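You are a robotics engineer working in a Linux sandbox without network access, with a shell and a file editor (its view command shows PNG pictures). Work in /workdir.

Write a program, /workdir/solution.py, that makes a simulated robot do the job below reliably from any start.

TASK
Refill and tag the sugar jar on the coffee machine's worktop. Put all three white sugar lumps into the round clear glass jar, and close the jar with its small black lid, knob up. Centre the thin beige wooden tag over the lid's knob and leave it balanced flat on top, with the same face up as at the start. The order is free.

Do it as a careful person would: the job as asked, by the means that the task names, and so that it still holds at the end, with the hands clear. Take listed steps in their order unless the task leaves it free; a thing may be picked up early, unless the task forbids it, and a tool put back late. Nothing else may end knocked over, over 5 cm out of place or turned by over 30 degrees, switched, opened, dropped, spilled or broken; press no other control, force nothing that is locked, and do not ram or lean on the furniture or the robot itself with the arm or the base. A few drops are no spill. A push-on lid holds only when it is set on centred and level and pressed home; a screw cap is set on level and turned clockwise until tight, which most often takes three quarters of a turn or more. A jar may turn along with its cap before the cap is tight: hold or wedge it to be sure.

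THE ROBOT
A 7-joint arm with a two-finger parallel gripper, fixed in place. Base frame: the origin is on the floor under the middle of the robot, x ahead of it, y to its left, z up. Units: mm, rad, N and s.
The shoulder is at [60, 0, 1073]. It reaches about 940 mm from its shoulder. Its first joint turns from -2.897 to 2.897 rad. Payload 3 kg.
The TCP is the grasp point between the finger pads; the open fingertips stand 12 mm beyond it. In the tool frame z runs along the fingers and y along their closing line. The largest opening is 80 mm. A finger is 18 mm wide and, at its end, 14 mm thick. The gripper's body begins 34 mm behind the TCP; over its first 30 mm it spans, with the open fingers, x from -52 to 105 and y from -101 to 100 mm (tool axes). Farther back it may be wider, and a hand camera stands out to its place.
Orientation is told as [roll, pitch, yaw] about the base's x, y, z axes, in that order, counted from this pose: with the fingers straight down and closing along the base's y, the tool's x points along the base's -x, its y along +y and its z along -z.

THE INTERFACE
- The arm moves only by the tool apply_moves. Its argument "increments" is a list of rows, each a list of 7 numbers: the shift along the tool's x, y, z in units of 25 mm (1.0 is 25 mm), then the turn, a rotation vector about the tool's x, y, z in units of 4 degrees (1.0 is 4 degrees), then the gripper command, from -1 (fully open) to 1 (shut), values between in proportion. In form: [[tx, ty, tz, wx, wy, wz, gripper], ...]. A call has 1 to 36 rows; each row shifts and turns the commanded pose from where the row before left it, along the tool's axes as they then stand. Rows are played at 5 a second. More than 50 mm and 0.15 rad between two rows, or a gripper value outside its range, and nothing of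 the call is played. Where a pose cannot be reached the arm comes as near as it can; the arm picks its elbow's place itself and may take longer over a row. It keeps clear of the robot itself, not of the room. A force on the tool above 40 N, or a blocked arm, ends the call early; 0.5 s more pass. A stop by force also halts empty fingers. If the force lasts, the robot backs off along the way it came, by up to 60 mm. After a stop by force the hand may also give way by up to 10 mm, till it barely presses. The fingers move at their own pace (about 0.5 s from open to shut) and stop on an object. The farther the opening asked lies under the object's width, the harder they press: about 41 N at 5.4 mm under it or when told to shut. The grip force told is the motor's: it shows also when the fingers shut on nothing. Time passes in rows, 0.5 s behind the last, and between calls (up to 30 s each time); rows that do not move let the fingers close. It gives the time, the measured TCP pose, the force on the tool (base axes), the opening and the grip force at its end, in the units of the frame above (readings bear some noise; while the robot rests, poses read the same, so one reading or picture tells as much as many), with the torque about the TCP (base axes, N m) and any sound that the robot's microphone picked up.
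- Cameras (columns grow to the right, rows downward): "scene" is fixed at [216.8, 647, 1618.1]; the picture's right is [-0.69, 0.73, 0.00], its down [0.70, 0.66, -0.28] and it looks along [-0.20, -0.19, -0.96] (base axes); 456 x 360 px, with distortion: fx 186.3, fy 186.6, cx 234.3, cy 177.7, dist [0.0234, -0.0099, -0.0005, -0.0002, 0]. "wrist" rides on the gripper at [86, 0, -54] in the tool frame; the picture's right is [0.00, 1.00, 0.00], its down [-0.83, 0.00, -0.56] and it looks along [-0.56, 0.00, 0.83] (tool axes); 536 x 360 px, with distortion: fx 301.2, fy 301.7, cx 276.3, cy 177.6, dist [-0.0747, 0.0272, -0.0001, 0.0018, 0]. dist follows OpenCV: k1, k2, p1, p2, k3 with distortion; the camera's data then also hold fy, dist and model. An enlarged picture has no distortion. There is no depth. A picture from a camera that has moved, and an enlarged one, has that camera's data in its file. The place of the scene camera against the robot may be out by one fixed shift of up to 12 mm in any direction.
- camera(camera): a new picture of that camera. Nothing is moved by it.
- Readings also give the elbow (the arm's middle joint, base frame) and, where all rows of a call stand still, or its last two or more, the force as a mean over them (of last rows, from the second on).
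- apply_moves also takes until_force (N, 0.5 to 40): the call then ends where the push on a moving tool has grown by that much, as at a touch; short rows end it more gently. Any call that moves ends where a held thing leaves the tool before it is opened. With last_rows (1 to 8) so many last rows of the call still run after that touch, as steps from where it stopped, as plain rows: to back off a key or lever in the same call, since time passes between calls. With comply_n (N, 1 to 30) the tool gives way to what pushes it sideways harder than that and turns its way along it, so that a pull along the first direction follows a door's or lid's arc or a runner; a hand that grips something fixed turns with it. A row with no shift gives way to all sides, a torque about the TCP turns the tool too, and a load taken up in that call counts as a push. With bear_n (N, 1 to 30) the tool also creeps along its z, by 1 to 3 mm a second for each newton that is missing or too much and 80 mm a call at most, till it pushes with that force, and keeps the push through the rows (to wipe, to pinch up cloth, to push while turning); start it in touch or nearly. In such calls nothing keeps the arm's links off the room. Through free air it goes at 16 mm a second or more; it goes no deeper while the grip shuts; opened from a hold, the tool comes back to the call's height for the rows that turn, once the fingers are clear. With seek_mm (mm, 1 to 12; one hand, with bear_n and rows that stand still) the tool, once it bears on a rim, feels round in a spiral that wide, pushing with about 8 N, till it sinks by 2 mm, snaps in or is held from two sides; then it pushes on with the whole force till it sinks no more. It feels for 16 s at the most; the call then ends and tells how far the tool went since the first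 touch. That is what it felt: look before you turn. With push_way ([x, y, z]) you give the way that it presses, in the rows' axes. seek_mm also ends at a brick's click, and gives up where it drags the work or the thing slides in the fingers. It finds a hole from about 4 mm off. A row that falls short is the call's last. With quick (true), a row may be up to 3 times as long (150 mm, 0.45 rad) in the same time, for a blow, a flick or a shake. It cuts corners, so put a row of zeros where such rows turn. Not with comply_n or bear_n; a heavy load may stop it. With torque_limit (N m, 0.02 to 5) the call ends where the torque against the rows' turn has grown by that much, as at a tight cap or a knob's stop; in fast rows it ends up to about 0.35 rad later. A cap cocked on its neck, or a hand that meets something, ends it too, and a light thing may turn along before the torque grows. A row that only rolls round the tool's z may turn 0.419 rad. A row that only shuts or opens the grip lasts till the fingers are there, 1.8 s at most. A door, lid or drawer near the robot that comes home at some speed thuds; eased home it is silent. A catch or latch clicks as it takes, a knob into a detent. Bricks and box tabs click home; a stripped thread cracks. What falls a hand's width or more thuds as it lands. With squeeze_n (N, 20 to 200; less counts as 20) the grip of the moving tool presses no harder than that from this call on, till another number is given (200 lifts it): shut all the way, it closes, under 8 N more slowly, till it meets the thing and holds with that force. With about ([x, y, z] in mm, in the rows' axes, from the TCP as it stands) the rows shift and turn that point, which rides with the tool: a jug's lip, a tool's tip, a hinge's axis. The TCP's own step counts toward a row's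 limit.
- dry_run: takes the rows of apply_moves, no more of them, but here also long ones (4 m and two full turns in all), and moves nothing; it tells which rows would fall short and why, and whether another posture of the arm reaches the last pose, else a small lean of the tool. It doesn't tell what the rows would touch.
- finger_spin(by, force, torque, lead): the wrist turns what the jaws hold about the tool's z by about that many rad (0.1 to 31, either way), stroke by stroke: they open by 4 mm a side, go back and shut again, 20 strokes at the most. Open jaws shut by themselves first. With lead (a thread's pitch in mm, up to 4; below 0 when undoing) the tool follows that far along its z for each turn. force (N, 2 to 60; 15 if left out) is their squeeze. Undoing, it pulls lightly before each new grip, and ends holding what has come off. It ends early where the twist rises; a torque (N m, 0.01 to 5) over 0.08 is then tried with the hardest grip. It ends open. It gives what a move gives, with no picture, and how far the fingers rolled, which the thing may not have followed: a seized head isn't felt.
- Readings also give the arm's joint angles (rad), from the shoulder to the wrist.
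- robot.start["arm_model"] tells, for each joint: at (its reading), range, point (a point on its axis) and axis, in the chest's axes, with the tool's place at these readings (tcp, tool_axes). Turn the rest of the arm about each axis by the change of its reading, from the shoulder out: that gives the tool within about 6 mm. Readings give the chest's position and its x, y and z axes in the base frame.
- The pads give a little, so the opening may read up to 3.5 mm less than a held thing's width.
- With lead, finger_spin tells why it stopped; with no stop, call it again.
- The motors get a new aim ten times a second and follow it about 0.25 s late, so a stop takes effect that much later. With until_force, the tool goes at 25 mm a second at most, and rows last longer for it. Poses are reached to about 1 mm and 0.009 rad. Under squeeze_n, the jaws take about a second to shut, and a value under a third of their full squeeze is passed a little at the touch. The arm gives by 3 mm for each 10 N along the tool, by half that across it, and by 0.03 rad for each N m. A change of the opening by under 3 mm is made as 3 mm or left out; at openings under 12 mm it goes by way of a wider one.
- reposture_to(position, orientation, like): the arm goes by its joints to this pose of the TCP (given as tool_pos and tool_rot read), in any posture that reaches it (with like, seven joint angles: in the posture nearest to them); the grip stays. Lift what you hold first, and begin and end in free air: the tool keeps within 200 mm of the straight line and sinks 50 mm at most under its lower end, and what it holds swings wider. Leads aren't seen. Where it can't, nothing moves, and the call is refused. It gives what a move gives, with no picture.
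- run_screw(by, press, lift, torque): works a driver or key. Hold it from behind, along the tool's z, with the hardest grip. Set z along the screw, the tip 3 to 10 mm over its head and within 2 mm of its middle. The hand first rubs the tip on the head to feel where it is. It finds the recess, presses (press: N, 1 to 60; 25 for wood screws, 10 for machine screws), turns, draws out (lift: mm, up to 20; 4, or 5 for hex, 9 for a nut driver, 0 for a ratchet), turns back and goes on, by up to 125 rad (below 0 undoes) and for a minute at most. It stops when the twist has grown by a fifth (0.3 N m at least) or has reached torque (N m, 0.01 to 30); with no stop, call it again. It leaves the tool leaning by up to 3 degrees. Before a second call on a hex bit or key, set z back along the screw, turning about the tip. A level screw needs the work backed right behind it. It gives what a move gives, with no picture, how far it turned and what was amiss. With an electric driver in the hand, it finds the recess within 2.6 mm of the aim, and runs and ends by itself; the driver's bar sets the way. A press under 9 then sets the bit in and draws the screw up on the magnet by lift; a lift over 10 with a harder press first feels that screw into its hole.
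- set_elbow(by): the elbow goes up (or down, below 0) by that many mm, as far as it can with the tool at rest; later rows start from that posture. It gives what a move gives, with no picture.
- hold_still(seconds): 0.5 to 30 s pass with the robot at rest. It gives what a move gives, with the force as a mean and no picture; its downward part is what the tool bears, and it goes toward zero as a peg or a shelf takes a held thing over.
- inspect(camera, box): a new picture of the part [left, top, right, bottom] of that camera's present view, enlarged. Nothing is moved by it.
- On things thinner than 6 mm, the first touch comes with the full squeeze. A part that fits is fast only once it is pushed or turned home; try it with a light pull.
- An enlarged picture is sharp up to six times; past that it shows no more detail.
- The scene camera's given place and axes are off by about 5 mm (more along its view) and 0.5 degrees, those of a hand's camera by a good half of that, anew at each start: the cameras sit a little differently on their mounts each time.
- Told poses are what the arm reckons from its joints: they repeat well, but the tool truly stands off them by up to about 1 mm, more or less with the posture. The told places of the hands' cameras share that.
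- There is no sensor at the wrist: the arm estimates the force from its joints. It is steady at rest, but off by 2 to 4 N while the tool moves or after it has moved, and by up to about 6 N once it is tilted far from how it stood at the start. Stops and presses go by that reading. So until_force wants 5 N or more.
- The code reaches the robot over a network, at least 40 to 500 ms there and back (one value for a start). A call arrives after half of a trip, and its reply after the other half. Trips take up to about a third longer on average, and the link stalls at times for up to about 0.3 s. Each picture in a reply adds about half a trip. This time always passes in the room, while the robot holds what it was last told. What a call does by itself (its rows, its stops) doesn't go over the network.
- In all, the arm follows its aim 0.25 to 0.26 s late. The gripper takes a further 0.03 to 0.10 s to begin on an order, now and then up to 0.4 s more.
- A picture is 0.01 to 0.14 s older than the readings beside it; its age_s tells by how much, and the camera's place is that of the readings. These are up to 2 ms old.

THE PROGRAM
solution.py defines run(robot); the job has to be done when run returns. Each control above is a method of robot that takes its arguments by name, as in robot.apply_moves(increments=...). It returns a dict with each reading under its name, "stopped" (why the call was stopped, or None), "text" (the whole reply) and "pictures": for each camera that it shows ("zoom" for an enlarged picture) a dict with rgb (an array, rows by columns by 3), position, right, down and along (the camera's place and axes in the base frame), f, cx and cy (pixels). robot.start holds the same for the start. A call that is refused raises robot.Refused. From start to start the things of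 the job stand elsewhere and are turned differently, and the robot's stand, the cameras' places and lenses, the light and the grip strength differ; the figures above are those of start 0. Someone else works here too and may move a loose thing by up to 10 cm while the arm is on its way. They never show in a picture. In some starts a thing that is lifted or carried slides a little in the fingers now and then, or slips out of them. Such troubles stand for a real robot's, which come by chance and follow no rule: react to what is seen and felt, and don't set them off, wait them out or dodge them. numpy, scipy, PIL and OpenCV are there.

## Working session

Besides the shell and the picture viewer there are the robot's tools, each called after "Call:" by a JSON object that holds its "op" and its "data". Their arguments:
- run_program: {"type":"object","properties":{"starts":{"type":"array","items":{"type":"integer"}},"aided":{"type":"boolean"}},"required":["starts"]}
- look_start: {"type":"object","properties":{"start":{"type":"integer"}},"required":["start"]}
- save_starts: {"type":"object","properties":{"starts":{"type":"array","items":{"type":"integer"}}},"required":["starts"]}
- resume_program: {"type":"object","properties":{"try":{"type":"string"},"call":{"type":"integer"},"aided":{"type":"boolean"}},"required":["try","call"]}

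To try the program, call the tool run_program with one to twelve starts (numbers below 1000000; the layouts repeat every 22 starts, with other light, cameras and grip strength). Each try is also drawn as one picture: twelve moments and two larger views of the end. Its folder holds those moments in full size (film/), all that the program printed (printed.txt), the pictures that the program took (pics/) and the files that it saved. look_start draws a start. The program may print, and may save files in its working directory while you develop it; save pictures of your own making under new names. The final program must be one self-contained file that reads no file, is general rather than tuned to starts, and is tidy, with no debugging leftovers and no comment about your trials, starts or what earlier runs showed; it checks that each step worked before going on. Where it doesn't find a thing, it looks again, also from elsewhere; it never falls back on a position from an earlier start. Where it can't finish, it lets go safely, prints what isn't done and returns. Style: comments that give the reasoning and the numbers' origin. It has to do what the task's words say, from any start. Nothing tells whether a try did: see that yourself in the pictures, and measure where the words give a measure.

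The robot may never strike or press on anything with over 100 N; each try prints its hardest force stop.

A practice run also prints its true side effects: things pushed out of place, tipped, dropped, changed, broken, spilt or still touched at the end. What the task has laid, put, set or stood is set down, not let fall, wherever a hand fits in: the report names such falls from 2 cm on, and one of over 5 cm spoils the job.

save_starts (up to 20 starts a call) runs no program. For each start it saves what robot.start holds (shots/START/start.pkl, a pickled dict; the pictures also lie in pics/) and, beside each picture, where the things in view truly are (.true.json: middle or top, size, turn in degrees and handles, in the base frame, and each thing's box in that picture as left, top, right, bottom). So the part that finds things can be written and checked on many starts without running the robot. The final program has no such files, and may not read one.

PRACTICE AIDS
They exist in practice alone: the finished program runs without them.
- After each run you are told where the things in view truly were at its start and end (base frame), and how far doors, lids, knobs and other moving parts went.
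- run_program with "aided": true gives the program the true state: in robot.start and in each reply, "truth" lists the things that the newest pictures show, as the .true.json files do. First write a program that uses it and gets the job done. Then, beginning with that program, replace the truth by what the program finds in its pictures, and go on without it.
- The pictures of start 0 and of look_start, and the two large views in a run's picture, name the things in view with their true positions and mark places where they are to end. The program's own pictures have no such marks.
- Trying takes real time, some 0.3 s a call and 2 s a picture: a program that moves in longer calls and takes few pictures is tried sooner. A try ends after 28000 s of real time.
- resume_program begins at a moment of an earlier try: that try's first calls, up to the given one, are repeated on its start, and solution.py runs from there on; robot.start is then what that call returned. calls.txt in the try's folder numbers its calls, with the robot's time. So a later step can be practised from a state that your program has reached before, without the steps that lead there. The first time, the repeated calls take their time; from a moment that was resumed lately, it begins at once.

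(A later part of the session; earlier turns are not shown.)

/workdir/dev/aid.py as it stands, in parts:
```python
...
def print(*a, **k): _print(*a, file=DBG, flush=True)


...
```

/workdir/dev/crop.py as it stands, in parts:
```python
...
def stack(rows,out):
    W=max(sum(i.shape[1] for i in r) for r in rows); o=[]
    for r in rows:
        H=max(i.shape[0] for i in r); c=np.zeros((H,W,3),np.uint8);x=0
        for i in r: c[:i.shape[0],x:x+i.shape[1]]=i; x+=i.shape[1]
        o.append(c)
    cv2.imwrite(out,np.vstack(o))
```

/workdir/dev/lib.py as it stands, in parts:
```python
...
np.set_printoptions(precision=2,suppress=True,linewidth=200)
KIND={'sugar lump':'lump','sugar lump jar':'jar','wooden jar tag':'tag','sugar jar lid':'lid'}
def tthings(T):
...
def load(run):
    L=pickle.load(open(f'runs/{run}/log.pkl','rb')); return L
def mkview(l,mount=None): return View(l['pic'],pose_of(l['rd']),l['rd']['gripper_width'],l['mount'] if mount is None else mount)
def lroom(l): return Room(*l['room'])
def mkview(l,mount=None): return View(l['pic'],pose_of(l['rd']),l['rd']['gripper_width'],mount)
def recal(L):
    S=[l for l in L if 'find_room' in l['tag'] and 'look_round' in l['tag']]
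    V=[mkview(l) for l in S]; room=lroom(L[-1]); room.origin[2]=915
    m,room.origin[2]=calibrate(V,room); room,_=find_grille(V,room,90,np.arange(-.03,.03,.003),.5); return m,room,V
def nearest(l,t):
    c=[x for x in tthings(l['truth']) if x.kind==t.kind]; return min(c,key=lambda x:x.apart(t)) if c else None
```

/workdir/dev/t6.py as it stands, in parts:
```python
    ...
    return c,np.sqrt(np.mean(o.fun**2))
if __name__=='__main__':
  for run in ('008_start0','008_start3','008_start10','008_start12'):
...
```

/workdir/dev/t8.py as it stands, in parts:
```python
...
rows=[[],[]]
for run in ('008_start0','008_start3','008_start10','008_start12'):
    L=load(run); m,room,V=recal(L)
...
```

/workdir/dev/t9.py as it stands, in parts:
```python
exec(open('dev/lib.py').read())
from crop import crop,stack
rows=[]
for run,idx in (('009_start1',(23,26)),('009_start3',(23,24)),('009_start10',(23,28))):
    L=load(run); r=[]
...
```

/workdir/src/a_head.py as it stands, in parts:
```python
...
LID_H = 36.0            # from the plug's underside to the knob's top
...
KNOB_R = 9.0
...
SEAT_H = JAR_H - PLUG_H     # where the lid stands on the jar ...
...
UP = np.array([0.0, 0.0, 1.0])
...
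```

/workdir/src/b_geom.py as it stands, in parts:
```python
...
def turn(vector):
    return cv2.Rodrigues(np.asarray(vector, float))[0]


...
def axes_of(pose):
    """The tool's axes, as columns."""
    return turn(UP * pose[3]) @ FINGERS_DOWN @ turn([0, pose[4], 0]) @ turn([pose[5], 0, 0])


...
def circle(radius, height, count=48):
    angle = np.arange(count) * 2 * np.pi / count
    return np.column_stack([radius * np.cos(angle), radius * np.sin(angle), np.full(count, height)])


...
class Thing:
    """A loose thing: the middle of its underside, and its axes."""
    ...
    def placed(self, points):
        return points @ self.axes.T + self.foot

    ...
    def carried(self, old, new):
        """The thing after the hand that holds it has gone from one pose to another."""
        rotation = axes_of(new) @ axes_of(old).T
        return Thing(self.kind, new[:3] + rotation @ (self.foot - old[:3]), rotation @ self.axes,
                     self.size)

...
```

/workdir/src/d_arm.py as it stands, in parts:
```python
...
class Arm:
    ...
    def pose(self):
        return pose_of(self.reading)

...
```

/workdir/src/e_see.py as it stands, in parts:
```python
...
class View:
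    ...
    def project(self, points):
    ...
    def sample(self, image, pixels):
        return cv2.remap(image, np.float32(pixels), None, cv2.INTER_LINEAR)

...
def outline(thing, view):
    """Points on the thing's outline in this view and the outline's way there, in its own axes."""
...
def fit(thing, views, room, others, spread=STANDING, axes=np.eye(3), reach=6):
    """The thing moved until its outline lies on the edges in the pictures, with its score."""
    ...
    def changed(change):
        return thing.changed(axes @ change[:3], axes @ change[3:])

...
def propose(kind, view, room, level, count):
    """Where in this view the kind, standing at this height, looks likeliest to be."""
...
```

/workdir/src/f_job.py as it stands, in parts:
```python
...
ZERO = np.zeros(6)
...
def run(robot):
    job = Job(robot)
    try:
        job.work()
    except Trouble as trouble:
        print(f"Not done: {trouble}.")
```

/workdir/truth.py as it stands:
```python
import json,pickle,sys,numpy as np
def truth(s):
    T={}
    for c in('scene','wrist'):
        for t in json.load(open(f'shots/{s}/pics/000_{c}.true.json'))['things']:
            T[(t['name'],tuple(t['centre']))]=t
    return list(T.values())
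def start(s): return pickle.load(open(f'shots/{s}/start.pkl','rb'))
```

View /workdir/pics/s.png

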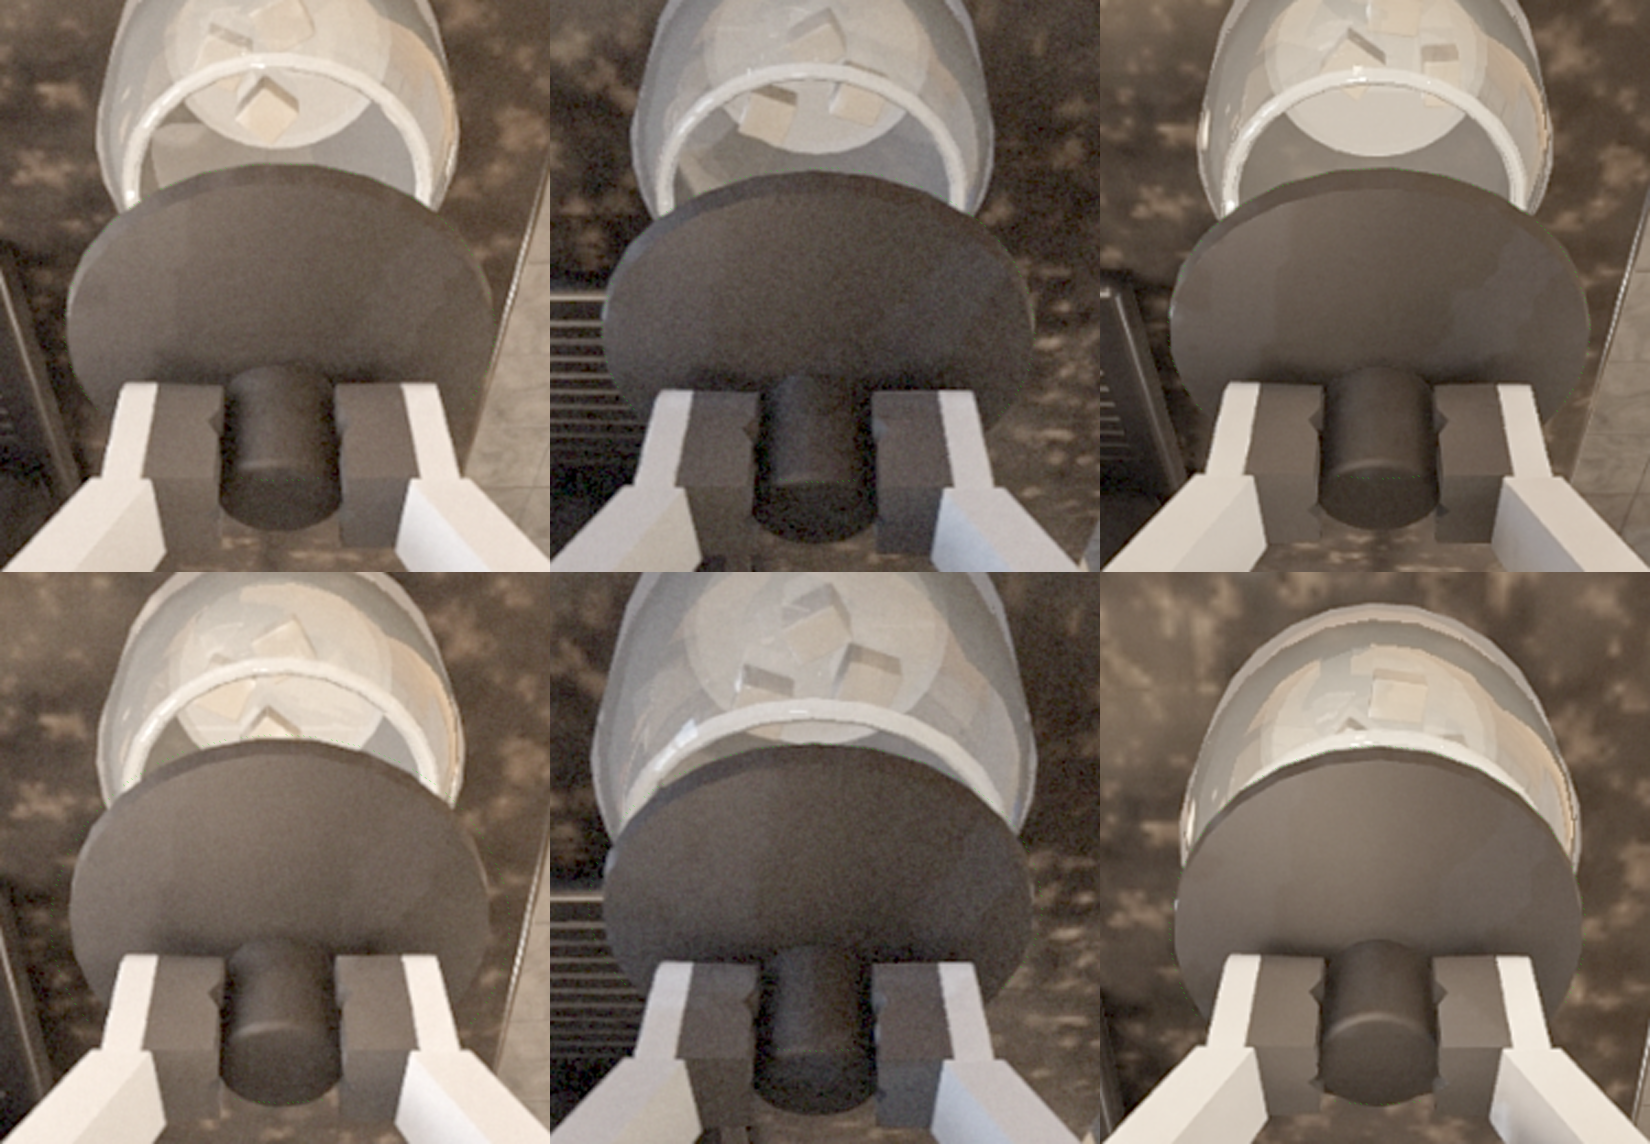

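```bash
cd /workdir; cat > dev/t10.py <<'E'
exec(open('dev/lib.py').read())
def match_held_lid(guess,view):
    axes=axes_of(view.pose)
    points,ways=outline(guess,view)
    t=np.linspace(0,1,3,endpoint=False)[:,None,None]-1/3
    points=(points+ways*t*6).reshape(-1,3); ways=np.tile(ways,(3,1))
    knob=circle(KNOB_R,LID_H-.5,48); far=(guess.placed(knob)-guess.foot)@axes[:,0]<-6
    points=np.vstack([points,knob[far]]); ways=np.vstack([ways,np.cross(UP,knob[far])/KNOB_R])
    px=view.project(guess.placed(points)); n=(view.project(guess.placed(points+ways*.1))-px)[:,::-1]*[1,-1]; n/=np.linalg.norm(n,axis=1)[:,None]
    seen=view.sample(view.free,px[None])[0]>0
    seen&=((guess.placed(points)-guess.foot)@axes[:,0]>-12)|(points[:,2]>20)
    points,n=points[seen],n[seen]
    shade=np.median(view.sample(view.grey,view.project(guess.placed(circle(26,12)))[None])[0][(guess.placed(circle(26,12))-guess.foot)@axes[:,0]>5])
    image=np.minimum(view.grey,1.5*shade+10)/(shade+20)
    local=(guess.placed(points)-view.pose[:3])@axes
    best=np.zeros(3)
    for blur,step,count in((1.5,1,(12,8,9)),(1,.3,(7,7,7))):
        sm=cv2.GaussianBlur(image,(0,0),blur); g=np.dstack([cv2.Sobel(sm,-1,1,0),cv2.Sobel(sm,-1,0,1)])/8*blur*2.5
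        C=best+np.array(list(itertools.product(*[range(-c,c+1) for c in count])))*[.8,.8,.025]*step
        c,s=np.cos(C[:,2:]),np.sin(C[:,2:])
        P=np.stack([c*local[:,0]+s*local[:,2]+C[:,:1],np.broadcast_to(local[:,1],(len(C),len(local))),c*local[:,2]-s*local[:,0]+C[:,1:2]],-1)
        G=view.sample(g,view.project(P@axes.T+view.pose[:3]))
        sc=np.sqrt(np.abs((G*n).sum(-1))).mean(1)-.0*np.abs(C/[8,8,.2]).sum(1)
        best=C[sc.argmax()]
    R=turn(axes[:,1]*best[2]); f=Thing('lid',view.pose[:3]+R@(guess.foot-view.pose[:3])+axes@[best[0],0,best[1]],R@guess.axes); f.score=sc.max()/np.median(sc); f.raw=sc.max()
    return f
rng=np.random.default_rng(0)
if __name__=='__main__':
 for run in('009_start1','009_start3','009_start10','008_start0','008_start12'):
    L=load(run); m=L[-1]['mount'] if run[:3]=='009' else recal(L)[0]
    I=[i for i,l in enumerate(L) if l['held'] and l['held'][0]=='lid']
    for i in I[:5]:
        l=L[i]; v=mkview(l,m); g=Thing(*L[I[0]]['held']); t=nearest(l,g.carried(ZERO,v.pose)); out=''
        for k in range(3):
            h=g.carried(ZERO,v.pose); A=axes_of(v.pose)
            if k: h=h.changed(A@(rng.uniform(-4,4,3)*[1,0,1]),A[:,1]*rng.uniform(-.1,.1))
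            t0=time.time(); f=match_held_lid(h,v); out+=f' | {(f.foot-t.foot)@A} {np.degrees(f.tilt):.1f} {f.raw:.2f}'
        print(run[4:],i,[x['tilt'] for x in l['truth'] if x['name']=='sugar jar lid'],out)
 print(time.time()-t0)
E
python3 dev/t10.py
cat > dev/t11.py <<'E'
exec(open('dev/lib.py').read())
L=load('009_start10'); room=lroom(L[-1])
V=[mkview(l,l['mount']) for l in L[32:35]]
for l,v in zip(L[32:35],V):
    for g in propose('lid',v,room,SEAT_H,3):
        f=fit(g,V,room,[]); print(room.local(g.foot),f and (room.local(f.foot),round(f.score,2)))
E
python3 dev/t11.py
```

```text
start1 23 [0]  | [ 1.71  0.99 -1.78] 1.7 0.55 | [ 1.55  0.99 -1.77] 1.4 0.54 | [ 1.8   0.99 -1.71] 2.0 0.55
start1 24 [13]  | [  7.5    1.1  -10.59] 15.1 0.52 | [  7.48   1.1  -10.78] 14.8 0.53 | [  7.42   1.1  -10.46] 14.9 0.54
start1 25 [7]  | [ 3.37  0.59 -5.97] 7.1 0.53 | [ 3.3   0.59 -5.75] 7.1 0.53 | [ 3.47  0.59 -5.76] 7.6 0.52
start1 26 [1]  | [ 1.84  0.68 -1.31] 3.0 0.56 | [ 1.82  0.68 -1.16] 3.2 0.58 | [ 1.7   0.68 -1.1 ] 2.7 0.56
start1 27 [2]  | [ 0.52  0.81 -2.21] 1.0 0.58 | [ 0.48  0.81 -2.35] 1.3 0.57 | [ 0.6   0.81 -2.44] 1.4 0.58
start3 23 [1]  | [ 1.62 -0.27 -0.1 ] 2.3 0.51 | [ 1.61 -0.27 -0.17] 2.2 0.52 | [ 1.52 -0.27 -0.09] 2.3 0.52
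start3 24 [4]  | [ 0.09 -0.38 -2.58] 2.3 0.54 | [ 0.   -0.38 -2.3 ] 2.2 0.54 | [-0.14 -0.38 -2.24] 2.3 0.53
start3 25 [13]  | [ 7.09  0.56 -7.24] 15.4 0.55 | [ 7.    0.56 -7.03] 15.4 0.54 | [ 7.07  0.56 -7.28] 15.3 0.55
start10 23 [0]  | [ 1.13 -0.42 -0.73] 1.4 0.52 | [ 1.27 -0.42 -0.84] 1.8 0.52 | [ 1.12 -0.42 -0.92] 1.2 0.53
start10 24 [6]  | [-1.62  0.   -4.51] 6.3 0.57 | [-1.38  0.   -4.74] 5.8 0.56 | [-1.34  0.   -4.38] 5.4 0.58
start10 25 [8]  | [ 4.44  0.33 -4.95] 8.6 0.59 | [ 4.79  0.33 -5.07] 9.3 0.59 | [ 4.56  0.33 -4.97] 8.8 0.59
start10 26 [1]  | [1.49 0.78 0.38] 5.2 0.55 | [1.35 0.78 0.51] 5.1 0.56 | [1.43 0.78 0.33] 5.0 0.56
start10 27 [0]  | [ 0.64  0.08 -0.33] 2.1 0.62 | [ 0.64  0.08 -0.49] 2.1 0.63 | [ 0.73  0.08 -0.33] 2.4 0.63
start0 20 [0]  | [ 0.71 -0.14  0.78] 0.9 0.56 | [ 0.98 -0.14  0.79] 1.5 0.55 | [ 0.63 -0.14  1.35] 1.3 0.55
start0 21 [6]  | [ 3.15  0.21 -2.94] 7.4 0.62 | [ 3.12  0.21 -3.  ] 7.2 0.63 | [ 3.32  0.21 -3.02] 7.6 0.64
start0 22 [5]  | [-0.9   0.71 -2.9 ] 4.0 0.60 | [-0.8   0.71 -2.82] 3.7 0.61 | [-1.01  0.71 -2.85] 4.1 0.60
start0 23 [0]  | [ 0.04  0.23 -0.52] 1.2 0.51 | [ 0.09  0.23 -0.36] 1.5 0.51 | [ 0.28  0.23 -0.65] 1.6 0.51
start12 23 [0]  | [ 1.01 -0.42  0.56] 1.1 0.57 | [ 0.98 -0.42  0.65] 0.9 0.57 | [ 1.27 -0.42  0.47] 1.5 0.57
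start12 24 [6]  | [ 3.12 -0.43 -2.74] 7.2 0.57 | [ 3.03 -0.43 -2.72] 6.9 0.56 | [ 3.03 -0.43 -2.66] 7.1 0.57
start12 25 [0]  | [0.66 0.01 0.17] 1.2 0.57 | [0.77 0.01 0.17] 1.5 0.54 | [0.71 0.01 0.28] 1.3 0.58
start12 26 [6]  | [ 2.82 -0.12 -3.69] 7.6 0.57 | [ 2.7  -0.12 -3.63] 7.3 0.57 | [ 2.66 -0.12 -3.56] 7.2 0.56
start12 27 [1]  | [ 0.38 -0.05 -0.65] 1.6 0.57 | [ 0.28 -0.05 -0.56] 1.4 0.56 | [ 0.58 -0.05 -0.6 ] 2.0 0.57
0.7088358402252197
[-192.5 -190.    89. ] (array([-192.18, -190.7 ,   89.  ]), np.float64(0.22))
[ 242.5 -139.    89. ] (array([ 240.16, -138.24,   89.  ]), np.float64(0.2))
[ 323.5 -179.5   89. ] (array([ 323.97, -179.31,   89.  ]), np.float64(0.07))
[263.5 230.   89. ] (array([258.63, 231.  ,  89.  ]), np.float64(0.11))
[ -11.  -182.5   89. ] (array([ -11.48, -184.53,   89.  ]), np.float64(0.16))
[-177.5  -97.    89. ] (array([-173.71,  -94.37,   89.  ]), np.float64(0.82))
[ 164.5 -133.    89. ] (array([ 167.3 , -133.31,   89.  ]), np.float64(0.13))
[ 178.  -128.5   89. ] (array([ 177.38, -127.23,   89.  ]), np.float64(0.16))
[ 253.  -170.5   89. ] (array([ 249.31, -170.5 ,   89.  ]), np.float64(0.11))
```

```bash
cd /workdir && cat mk.sh && wc -l src/*.py dev/*.py && cat src/a_head.py src/b_geom.py
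```

```text
#!/bin/bash
cd /workdir; if [ "$1" = final ]; then cat src/*.py > solution.py; else cat src/*.py dev/aid.py > solution.py; fi; python3 -m py_compile solution.py
   44 src/a_head.py
  182 src/b_geom.py
  172 src/c_plan.py
   74 src/d_arm.py
  383 src/e_see.py
  394 src/f_job.py
   81 dev/aid.py
   37 dev/base.py
   44 dev/cal1.py
   33 dev/cam.py
   27 dev/crop.py
   28 dev/ex1.py
   20 dev/ex2.py
   26 dev/ex3.py
   34 dev/ex4.py
   41 dev/feas.py
   11 dev/handview.py
   22 dev/kin.py
   29 dev/lib.py
   23 dev/links.py
    9 dev/room.py
   13 dev/room2.py
   13 dev/sheet.py
    7 dev/t1.py
   39 dev/t10.py
    6 dev/t11.py
   10 dev/t2.py
    6 dev/t3.py
    8 dev/t4.py
   20 dev/t5.py
   22 dev/t6.py
   14 dev/t7.py
   22 dev/t8.py
   12 dev/t9.py
 1906 total
"""Put three sugar lumps into the glass jar, close it, and balance the wooden tag on the knob.

Everything is found with the hand camera. The brewer's drip grille tells where the brewer and the
furniture round it stand; the worktop's speckle calibrates the camera's mount and gives the
worktop's height. Every move is played through on a model of the whole arm before it is made, and
every thing is measured again just before it is taken or put down, since it may have been moved or
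may have slid in the fingers.

Units are mm, rad and N. A pose is [x, y, z, yaw, pitch, roll] in the base frame: yaw turns the
downward tool about the vertical, then pitch and roll lean it about its own y and x.
"""
import copy
import itertools

import cv2
import numpy as np

# The things' measured sizes.
LUMP = np.array([16.0, 16.0, 12.0])
TAG = np.array([85.0, 48.0, 4.0])
JAR_H = 95.0
JAR_R = 50.0
RIM_R = 33.5            # middle of the bright rim bead ...
RIM_H = 93.2            # ... and its height
LID_R = 36.4
LID_H = 36.0            # from the plug's underside to the knob's top
PLUG_H = 6.0            # the plug sinks into the jar's mouth by its whole height
DISC_H = (5.8, 9.6)     # the lower and upper edge of the lid's disc
KNOB_R = 9.0
COASTER_R = 55.0
COASTER_H = 8.0

SEAT_H = JAR_H - PLUG_H     # where the lid stands on the jar ...
KNOB_H = SEAT_H + LID_H     # ... and the tag on the lid

TIP = 12.0              # the fingertips stand this far beyond the TCP
USUAL_TOP = 915.0       # standard kitchen height: only the first guess for the measurement
UP = np.array([0.0, 0.0, 1.0])


class Trouble(Exception):
    """A step can't be done."""


# ---------------------------------------------------------------------------------- geometry

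def turn(vector):
    return cv2.Rodrigues(np.asarray(vector, float))[0]


def turn_vector(matrix):
    skew = np.array([matrix[2, 1] - matrix[1, 2], matrix[0, 2] - matrix[2, 0],
                     matrix[1, 0] - matrix[0, 1]]) / 2
    sine = np.linalg.norm(skew)
    return skew if sine < 1e-9 else skew / sine * np.arctan2(sine, (np.trace(matrix) - 1) / 2)


FINGERS_DOWN = np.diag([-1.0, 1.0, -1.0])


def axes_of(pose):
    """The tool's axes, as columns."""
    return turn(UP * pose[3]) @ FINGERS_DOWN @ turn([0, pose[4], 0]) @ turn([pose[5], 0, 0])


def pose_of(reading):
    roll, pitch, yaw = reading["tool_rot"]
    # FINGERS_DOWN flips x, so the roll changes its sign on the way into the tool's axes.
    return np.array([*reading["tool_pos"], yaw, pitch, -roll])


def wrap(angle, period=2 * np.pi):
    return (angle + period / 2) % period - period / 2


def shifted(pose, shift):
    return pose + np.r_[shift, 0, 0, 0]


def backed(pose, mm):
    """The pose drawn back along the fingers."""
    return shifted(pose, -axes_of(pose)[:, 2] * mm)


def steps(start, end, mm, rad):
    """Poses from start (left out) to end, at most mm and rad apart."""
    change = end - start
    count = max(np.linalg.norm(change[:3]) / mm, np.abs(change[3:]).sum() / rad, 1)
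    return np.linspace(start, end, int(np.ceil(count)) + 1)[1:]


def circle(radius, height, count=48):
    angle = np.arange(count) * 2 * np.pi / count
    return np.column_stack([radius * np.cos(angle), radius * np.sin(angle), np.full(count, height)])


def box_distance(points, middle, half):
    """Signed distance to upright boxes whose sides follow the axes."""
    over = np.abs(points - middle) - half
    return np.linalg.norm(np.maximum(over, 0), axis=-1) + np.minimum(over.max(-1), 0)


def box_skin(x, y, z, spacing):
    """Points on the surface of the box with these ranges."""
    lines = [np.linspace(a, b, int(np.ceil(abs(b - a) / spacing)) + 1) for a, b in (x, y, z)]
    grid = np.stack(np.meshgrid(*lines, indexing="ij"), -1)
    skin = np.ones(grid.shape[:3], bool)
    skin[1:-1, 1:-1, 1:-1] = False
    return grid[skin]


class Thing:
    """A loose thing: the middle of its underside, and its axes."""

    def __init__(self, kind, foot, axes=np.eye(3), size=None):
        self.kind = kind
        self.foot = np.array(foot, float)
        self.axes = axes
        self.size = {"lump": LUMP, "tag": TAG}.get(kind) if size is None else size
        self.score = 0.0    # the share of its outline that the pictures confirm

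    @property
    def yaw(self):
        return np.arctan2(self.axes[1, 0], self.axes[0, 0])

    @property
    def tilt(self):
        return np.arccos(min(self.axes[2, 2], 1))

    def placed(self, points):
        return points @ self.axes.T + self.foot

    def changed(self, shift, rotation=(0, 0, 0)):
        return Thing(self.kind, self.foot + shift, turn(rotation) @ self.axes, self.size)

    def carried(self, old, new):
        """The thing after the hand that holds it has gone from one pose to another."""
        rotation = axes_of(new) @ axes_of(old).T
        return Thing(self.kind, new[:3] + rotation @ (self.foot - old[:3]), rotation @ self.axes,
                     self.size)

    def apart(self, other):
        return np.linalg.norm((self.foot - other.foot)[:2])

    def corners(self):
        """The corners of its convex outline in its own axes; of the lid, those of the disc."""
        if self.kind == "lid":
            return np.vstack([circle(LID_R, h, 36) for h in DISC_H])
        if self.kind == "coaster":
            return np.vstack([circle(COASTER_R, h, 36) for h in (0, COASTER_H)])
        return np.array(list(itertools.product((-0.5, 0.5), (-0.5, 0.5), (0, 1)))) * self.size

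    def distance(self, points):
        """Signed distance of the points from the thing."""
        local = (points - self.foot) @ self.axes
        if self.size is not None:
            return box_distance(local, UP * self.size[2] / 2, self.size / 2)
        radius, height = np.hypot(local[..., 0], local[..., 1]), local[..., 2]

        def drum(r, top):
            side, end = radius - r, np.abs(height - top / 2) - top / 2
            return (np.hypot(np.maximum(side, 0), np.maximum(end, 0))
                    + np.minimum(np.maximum(side, end), 0))

        if self.kind == "coaster":
            return drum(COASTER_R, COASTER_H)
        if self.kind == "lid":
            return np.minimum(drum(LID_R, 15), drum(KNOB_R, LID_H))
        # The jar's shoulder slopes in by 30 degrees from 70 mm up.
        return np.maximum(drum(JAR_R, JAR_H), 0.866 * (radius - JAR_R) + 0.5 * (height - 72))


class Room:
    """The fixed furniture, as measured from the middle of the drip tray's front edge:
    u runs to the right, v toward the wall and h up from the worktop."""

    WORKTOP = ((-290, 345), (-190, 430))
    TRAY = ((-68, 68), (-2, 320), (0, 23))
    BREWER = [((-62, 62), (138, 320), (0, 257)),        # column and tank
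              ((-67, 67), (6, 250), (175, 257)),        # head, with the brew button
              ((-14, 14), (38, 78), (150, 175)),        # spout
              ((66, 88), (84, 116), (188, 220)),        # cup size dial
              ((-50, 50), (-10, 150), (257, 292))]      # pod lid and its handle
    AROUND = [((-290, 360), (100, 430), (468, 1400)),   # wall cupboard
              ((-180, 240), (74, 100), (468, 1400)),    # its doors, which stand ajar
              ((-80, 140), (48, 74), (468, 1400)),
              ((-28, 102), (4, 48), (498, 542)),        # their knobs
              ((195, 325), (235, 365), (0, 372)),       # water pitcher
              ((275, 320), (180, 240), (55, 245)),      # its handle
              ((345, 1100), (-270, 430), (-915, 14)),   # range
              ((345, 1100), (-80, 430), (640, 1400)),   # its hood
              ((-420, 1100), (400, 600), (-915, 1400))]  # wall and door frame

    def __init__(self, origin, yaw):
        self.origin = np.array(origin, float)
        self.yaw = yaw
        self.axes = turn(UP * yaw)

    @property
    def top(self):
        return self.origin[2]

    @property
    def facing(self):
        """The tool's yaw at which the hand camera looks toward the wall."""
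        return self.yaw + np.pi / 2

    def at(self, u, v, h):
        return self.origin + self.axes @ [u, v, h]

    def local(self, points):
        return (points - self.origin) @ self.axes

    def inset(self, points):
        """How far inside the worktop's edges the points lie."""
        local = self.local(points)
        (left, right), (front, back) = self.WORKTOP
        u, v = local[..., 0], local[..., 1]
        return np.minimum(np.minimum(u - left, right - u), np.minimum(v - front, back - v))

    def distance(self, points, boxes):
        boxes = np.array(boxes, float)
        return box_distance(self.local(points)[..., None, :], boxes.mean(2),
                            (boxes[..., 1] - boxes[..., 0]) / 2).min(-1)
```

```bash
cd /workdir && cat src/c_plan.py src/d_arm.py
```

```text
# ---------------------------------------------------------------------------- the arm's model

# The hand's outline in the tool frame, measured in pictures of it.
HAND = np.vstack([
    box_skin((-21, 21), (-101, 100), (-34, -56), 14),       # body, thinner toward the fingers
    box_skin((-28, 28), (-101, 100), (-70, -112), 22),
    box_skin((-52, -30), (-16, 16), (-43, -82), 14),        # block on the side
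    box_skin((72, 106), (-15, 15), (-46, -84), 19),         # camera ...
    np.linspace([35, 0, -96], [70, 0, -78], 3),             # ... and its stalk
    box_skin((-37, 37), (-91, -45), (-116, -156), 25),      # guiding grip on the wrist
    box_skin((-6, 6), (50, 106), (-90, -131), 28)])         # cable
# One finger, with y counted from its pad: 15 mm thick at the pad, 26 mm from 23 mm farther back.
FINGER = np.vstack([box_skin((-9, 9), (0, 15), (TIP, -6), 6),
                    box_skin((-10, 10), (14, 21), (-14, -15), 7),
                    box_skin((-10, 10), (14, 26), (-23, -34), 12)])


def fingers(opening):
    one = FINGER + [0, opening / 2, 0]
    return np.vstack([one, one * [1, -1, 1]])


class Chain:
    """The arm's joints. The arm follows a line with the least joint motion, and so does this."""

    def __init__(self, start):
        model, chest = start["arm_model"], np.array(start["chest position"])
        self.home = np.array(model["at"])
        self.limits = np.array(model["range"])
        self.points = np.array(model["point"]) + chest
        self.lines = np.array(model["axis"])
        self.tcp = np.array(model["tcp"]) + chest
        self.tool_axes = np.array(model["tool_axes"]).T

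    def frames(self, joints):
        """The TCP, the tool's axes, and each joint's place and axis."""
        rotation, shift, points, lines = np.eye(3), np.zeros(3), [], []
        for point, line, angle in zip(self.points, self.lines, joints - self.home):
            points.append(rotation @ point + shift)
            lines.append(rotation @ line)
            step = turn(lines[-1] * angle)
            rotation, shift = step @ rotation, step @ (shift - points[-1]) + points[-1]
        return (rotation @ self.tcp + shift, rotation @ self.tool_axes,
                np.array(points), np.array(lines))

    def follow(self, joints, poses):
        """The joint angles at each pose in turn, or None if the arm can't follow them."""
        track = []
        for pose in poses:
            axes = axes_of(pose)
            for _ in range(6):
                tcp, now, points, lines = self.frames(joints)
                miss = np.r_[(pose[:3] - tcp) / 1000, turn_vector(axes @ now.T)]
                if np.linalg.norm(miss) < 0.002:
                    break
                slope = np.vstack([np.cross(lines, tcp - points).T / 1000, lines.T])
                joints = joints + slope.T @ np.linalg.solve(slope @ slope.T + 1e-4 * np.eye(6), miss)
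            else:
                return None
            # 0.1 rad is left to each limit. Under 0.6 rad the elbow is all but stretched.
            spare = np.minimum(joints - self.limits[:, 0], self.limits[:, 1] - joints)
            if spare.min() < 0.1 or joints[3] < 0.6:
                return None
            track.append(joints)
        return track

    def balls(self, joints, pose):
        """Spheres that cover wrist and forearm (fitted to pictures): middles and radii."""
        tcp, axes, points, lines = self.frames(joints)
        wrist, forearm, across, back = points[5], lines[4], lines[5], -axes[:, 2]
        balls = [(tcp + back * d, 47) for d in (150, 178, 207, 245)]
        balls += [((tcp + back * 207 + wrist) / 2, 52), (points[3], 80)]
        balls += [(wrist - forearm * d + across * s, r) for d, s, r in (
            (0, -12, 54), (0, 35, 54), (0, 80, 57), (60, 85, 48), (120, 75, 45), (170, 40, 56),
            (220, 0, 64), (280, 0, 64))]
        return (np.array([b for b, _ in balls]) + pose[:3] - tcp, np.array([r for _, r in balls]))


class Planner:
    """Plays moves through on the model and tells how near they come to anything."""

    TIGHT = 6.0     # the least gap at a grasp: the error of the room's place and of the model
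    ROOMY = 20.0    # kept free on the way, where start and goal allow it

    def __init__(self, chain, room, things, opening, load=None):
        self.chain, self.room, self.things = chain, room, things
        self.fingers = fingers(opening)
        self.outline = np.vstack([HAND, self.fingers] + ([] if load is None else [load]))
        self.boxes = [Room.TRAY] + Room.BREWER + Room.AROUND

    def hand_gap(self, pose):
        points = self.outline @ axes_of(pose).T + pose[:3]
        gaps = self.room.distance(points, self.boxes)
        for thing in self.things:
            if np.linalg.norm(thing.foot - pose[:3]) < 300:
                gaps = np.minimum(gaps, thing.distance(points))
        # The fingers go where the camera has just looked, so 4 mm less will do for them.
        return min(gaps[:len(HAND)].min(), gaps[len(HAND):].min() + 4,
                   points[:len(HAND), 2].min() - self.room.top)

    def arm_gap(self, joints, pose):
        middles, radii = self.chain.balls(joints, pose)
        gaps = [self.room.distance(middles, self.boxes), middles[:, 2] - self.room.top]
        gaps += [thing.distance(middles) for thing in self.things]
        # The links' places are known less well than the hand's.
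        return (np.min(gaps, axis=0) - radii).min() - 2

    def clear(self, joints, poses, wanted=TIGHT):
        """The last joint angles, if the arm follows the poses with the wanted gaps; else None."""
        wanted = np.broadcast_to(wanted, len(poses))
        if any(self.hand_gap(p) < w for p, w in zip(poses[::-1], wanted[::-1])):
            return None
        track = self.chain.follow(joints, poses)
        if track is None or any(self.arm_gap(q, p) < w for q, p, w in zip(track, poses, wanted)):
            return None
        return track[-1]

    def spins(self, joints, start, goal):
        """The goal, with its yaw counted on from the start's each way that the wrist may turn."""
        # The last joint takes up the change of yaw, less the arm's swing about the shoulder.
        x0, y0, _ = start[:3] - self.chain.points[0]
        x1, y1, _ = goal[:3] - self.chain.points[0]
        swing = wrap(np.arctan2(y1, x1) - np.arctan2(y0, x0))
        low, high = self.chain.limits[6]
        spin = wrap(goal[3] - start[3])
        return [np.r_[goal[:3], start[3] + s, goal[4:]]
                for s in (spin, spin - 2 * np.pi * np.sign(spin))
                if low - 0.5 < joints[6] + swing - s < high + 0.5]

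    def ways_out(self, pose):
        """Ways from the pose: back along the fingers, then upright to the air before the brewer."""
        ways = [[]]
        height = self.room.local(pose[:3])[2]
        for rise in {max(h - height, 0) for h in (150, 200)}:
            lifted = [backed(pose, rise / -axes_of(pose)[2, 2])] if rise > 0 else []
            ways += [lifted] if lifted else []
            last = ([pose] + lifted)[-1]
            u, v, h = self.room.local(last[:3])
            ways += [lifted + [np.r_[self.room.at(u, front, h), pose[3], 0, 0]]
                     for front in (-70, -130, -180) if v > front + 10]
        return ways

    def route(self, joints, start, goal):
        """The shortest clear route, as (corners, joint angles at the goal), or None."""
        gap_start = min(self.hand_gap(start), self.arm_gap(joints, start))
        for end in self.spins(joints, start, goal):
            direct = self.chain.follow(joints, steps(start, end, 60, 0.4))
            if direct is None:
                continue
            gap_end = min(self.hand_gap(end), self.arm_gap(direct[-1], end))
            if gap_end < self.TIGHT - 2:
                continue
            routes = [np.array([start, *out, *back[::-1], end])
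                      for out in self.ways_out(start) for back in self.ways_out(end)]
            routes.sort(key=lambda r: (np.linalg.norm(np.diff(r[:, :3], axis=0), axis=1) + 40).sum())
            for corners in routes:
                poses = np.vstack([steps(a, b, 20, 0.15) for a, b in zip(corners, corners[1:])])
                gone, left = poses[:, :3] - start[:3], poses[:, :3] - end[:3]
                # Away from either end the fingertips stay above the jar, wherever it may be now.
                lowest = np.minimum(start[2] + np.hypot(gone[:, 0], gone[:, 1]) * 0.9,
                                    end[2] + np.hypot(left[:, 0], left[:, 1]) * 0.9)
                if (poses[:, 2] + 3 < lowest.clip(max=self.room.top + JAR_H + TIP + 20)).any():
                    continue
                # Near either end the gap need only grow from what it is there.
                wanted = np.minimum(gap_start - 2 + np.linalg.norm(gone, axis=1) / 15,
                                    gap_end - 2 + np.linalg.norm(left, axis=1) / 15)
                last = self.clear(joints, poses, wanted.clip(max=self.ROOMY))
                if last is not None:
                    return corners[1:], last
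        return None


# ------------------------------------------------------------------------------ moving the arm

class Arm:
    """The robot's controls, in terms of poses and openings."""

    def __init__(self, robot):
        self.robot = robot
        self.reading = robot.start
        self.asked = self.opening

    @property
    def pose(self):
        return pose_of(self.reading)

    @property
    def joints(self):
        return np.array(self.reading["joint angles"])

    @property
    def opening(self):
        return self.reading["gripper_width"]

    def play(self, poses, **limits):
        """One row for each pose. Returns whether a force ended the move."""
        rows = []
        for old, new in zip([self.pose, *poses], poses):
            axes = axes_of(old)
            rows.append(np.r_[(new - old)[:3] @ axes / 25,
                              np.degrees(turn_vector(axes.T @ axes_of(new))) / 4,
                              np.clip(1 - self.asked / 40, -1, 1)].tolist())
        for first in range(0, len(rows), 36):
            self.reading = self.robot.apply_moves(increments=rows[first:first + 36], **limits)
            stopped = self.reading["stopped"]
            if stopped and "as much as was asked" in stopped:
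                return True
            if stopped:
                raise Trouble(f"the arm {stopped}")
        return False

    def near(self, pose):
        """The pose with its yaw counted the short way from the present one."""
        yaw = self.pose[3]
        return np.r_[pose[:3], yaw + wrap(pose[3] - yaw), pose[4:]]

    def sweep(self, corners, mm=30):
        """Through free air. The arm lags by over a row, so it waits two rows at each corner."""
        poses = []
        for old, new in zip([self.pose, *corners], corners):
            poses += [*steps(old, new, mm, 0.11), new, new]
        self.play(poses)
        if np.linalg.norm((self.pose - corners[-1])[:3]) > 12:
            raise Trouble("the arm fell short of its goal")

    def go(self, pose):
        """A short straight move that ends at rest, within a fraction of a millimetre."""
        for _ in range(2):
            self.sweep([self.near(pose)], 15)
            self.rest()
            miss = np.abs(self.near(pose) - self.pose)
            if miss[:3].max() < 0.4 and miss[3:].max() < 0.004:
                break

    def feel(self, pose, force=7, mm=3):
        """A slow straight move that ends at a touch. The force reading is up to 4 N off."""
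        return self.play(list(steps(self.pose, self.near(pose), mm, 0.02)), until_force=force)

    def grip(self, opening, **limits):
        self.asked = opening
        self.play([self.pose] * (7 if opening == 0 else 4), **limits)

    def rest(self):
        self.reading = self.robot.hold_still(seconds=0.5)
```

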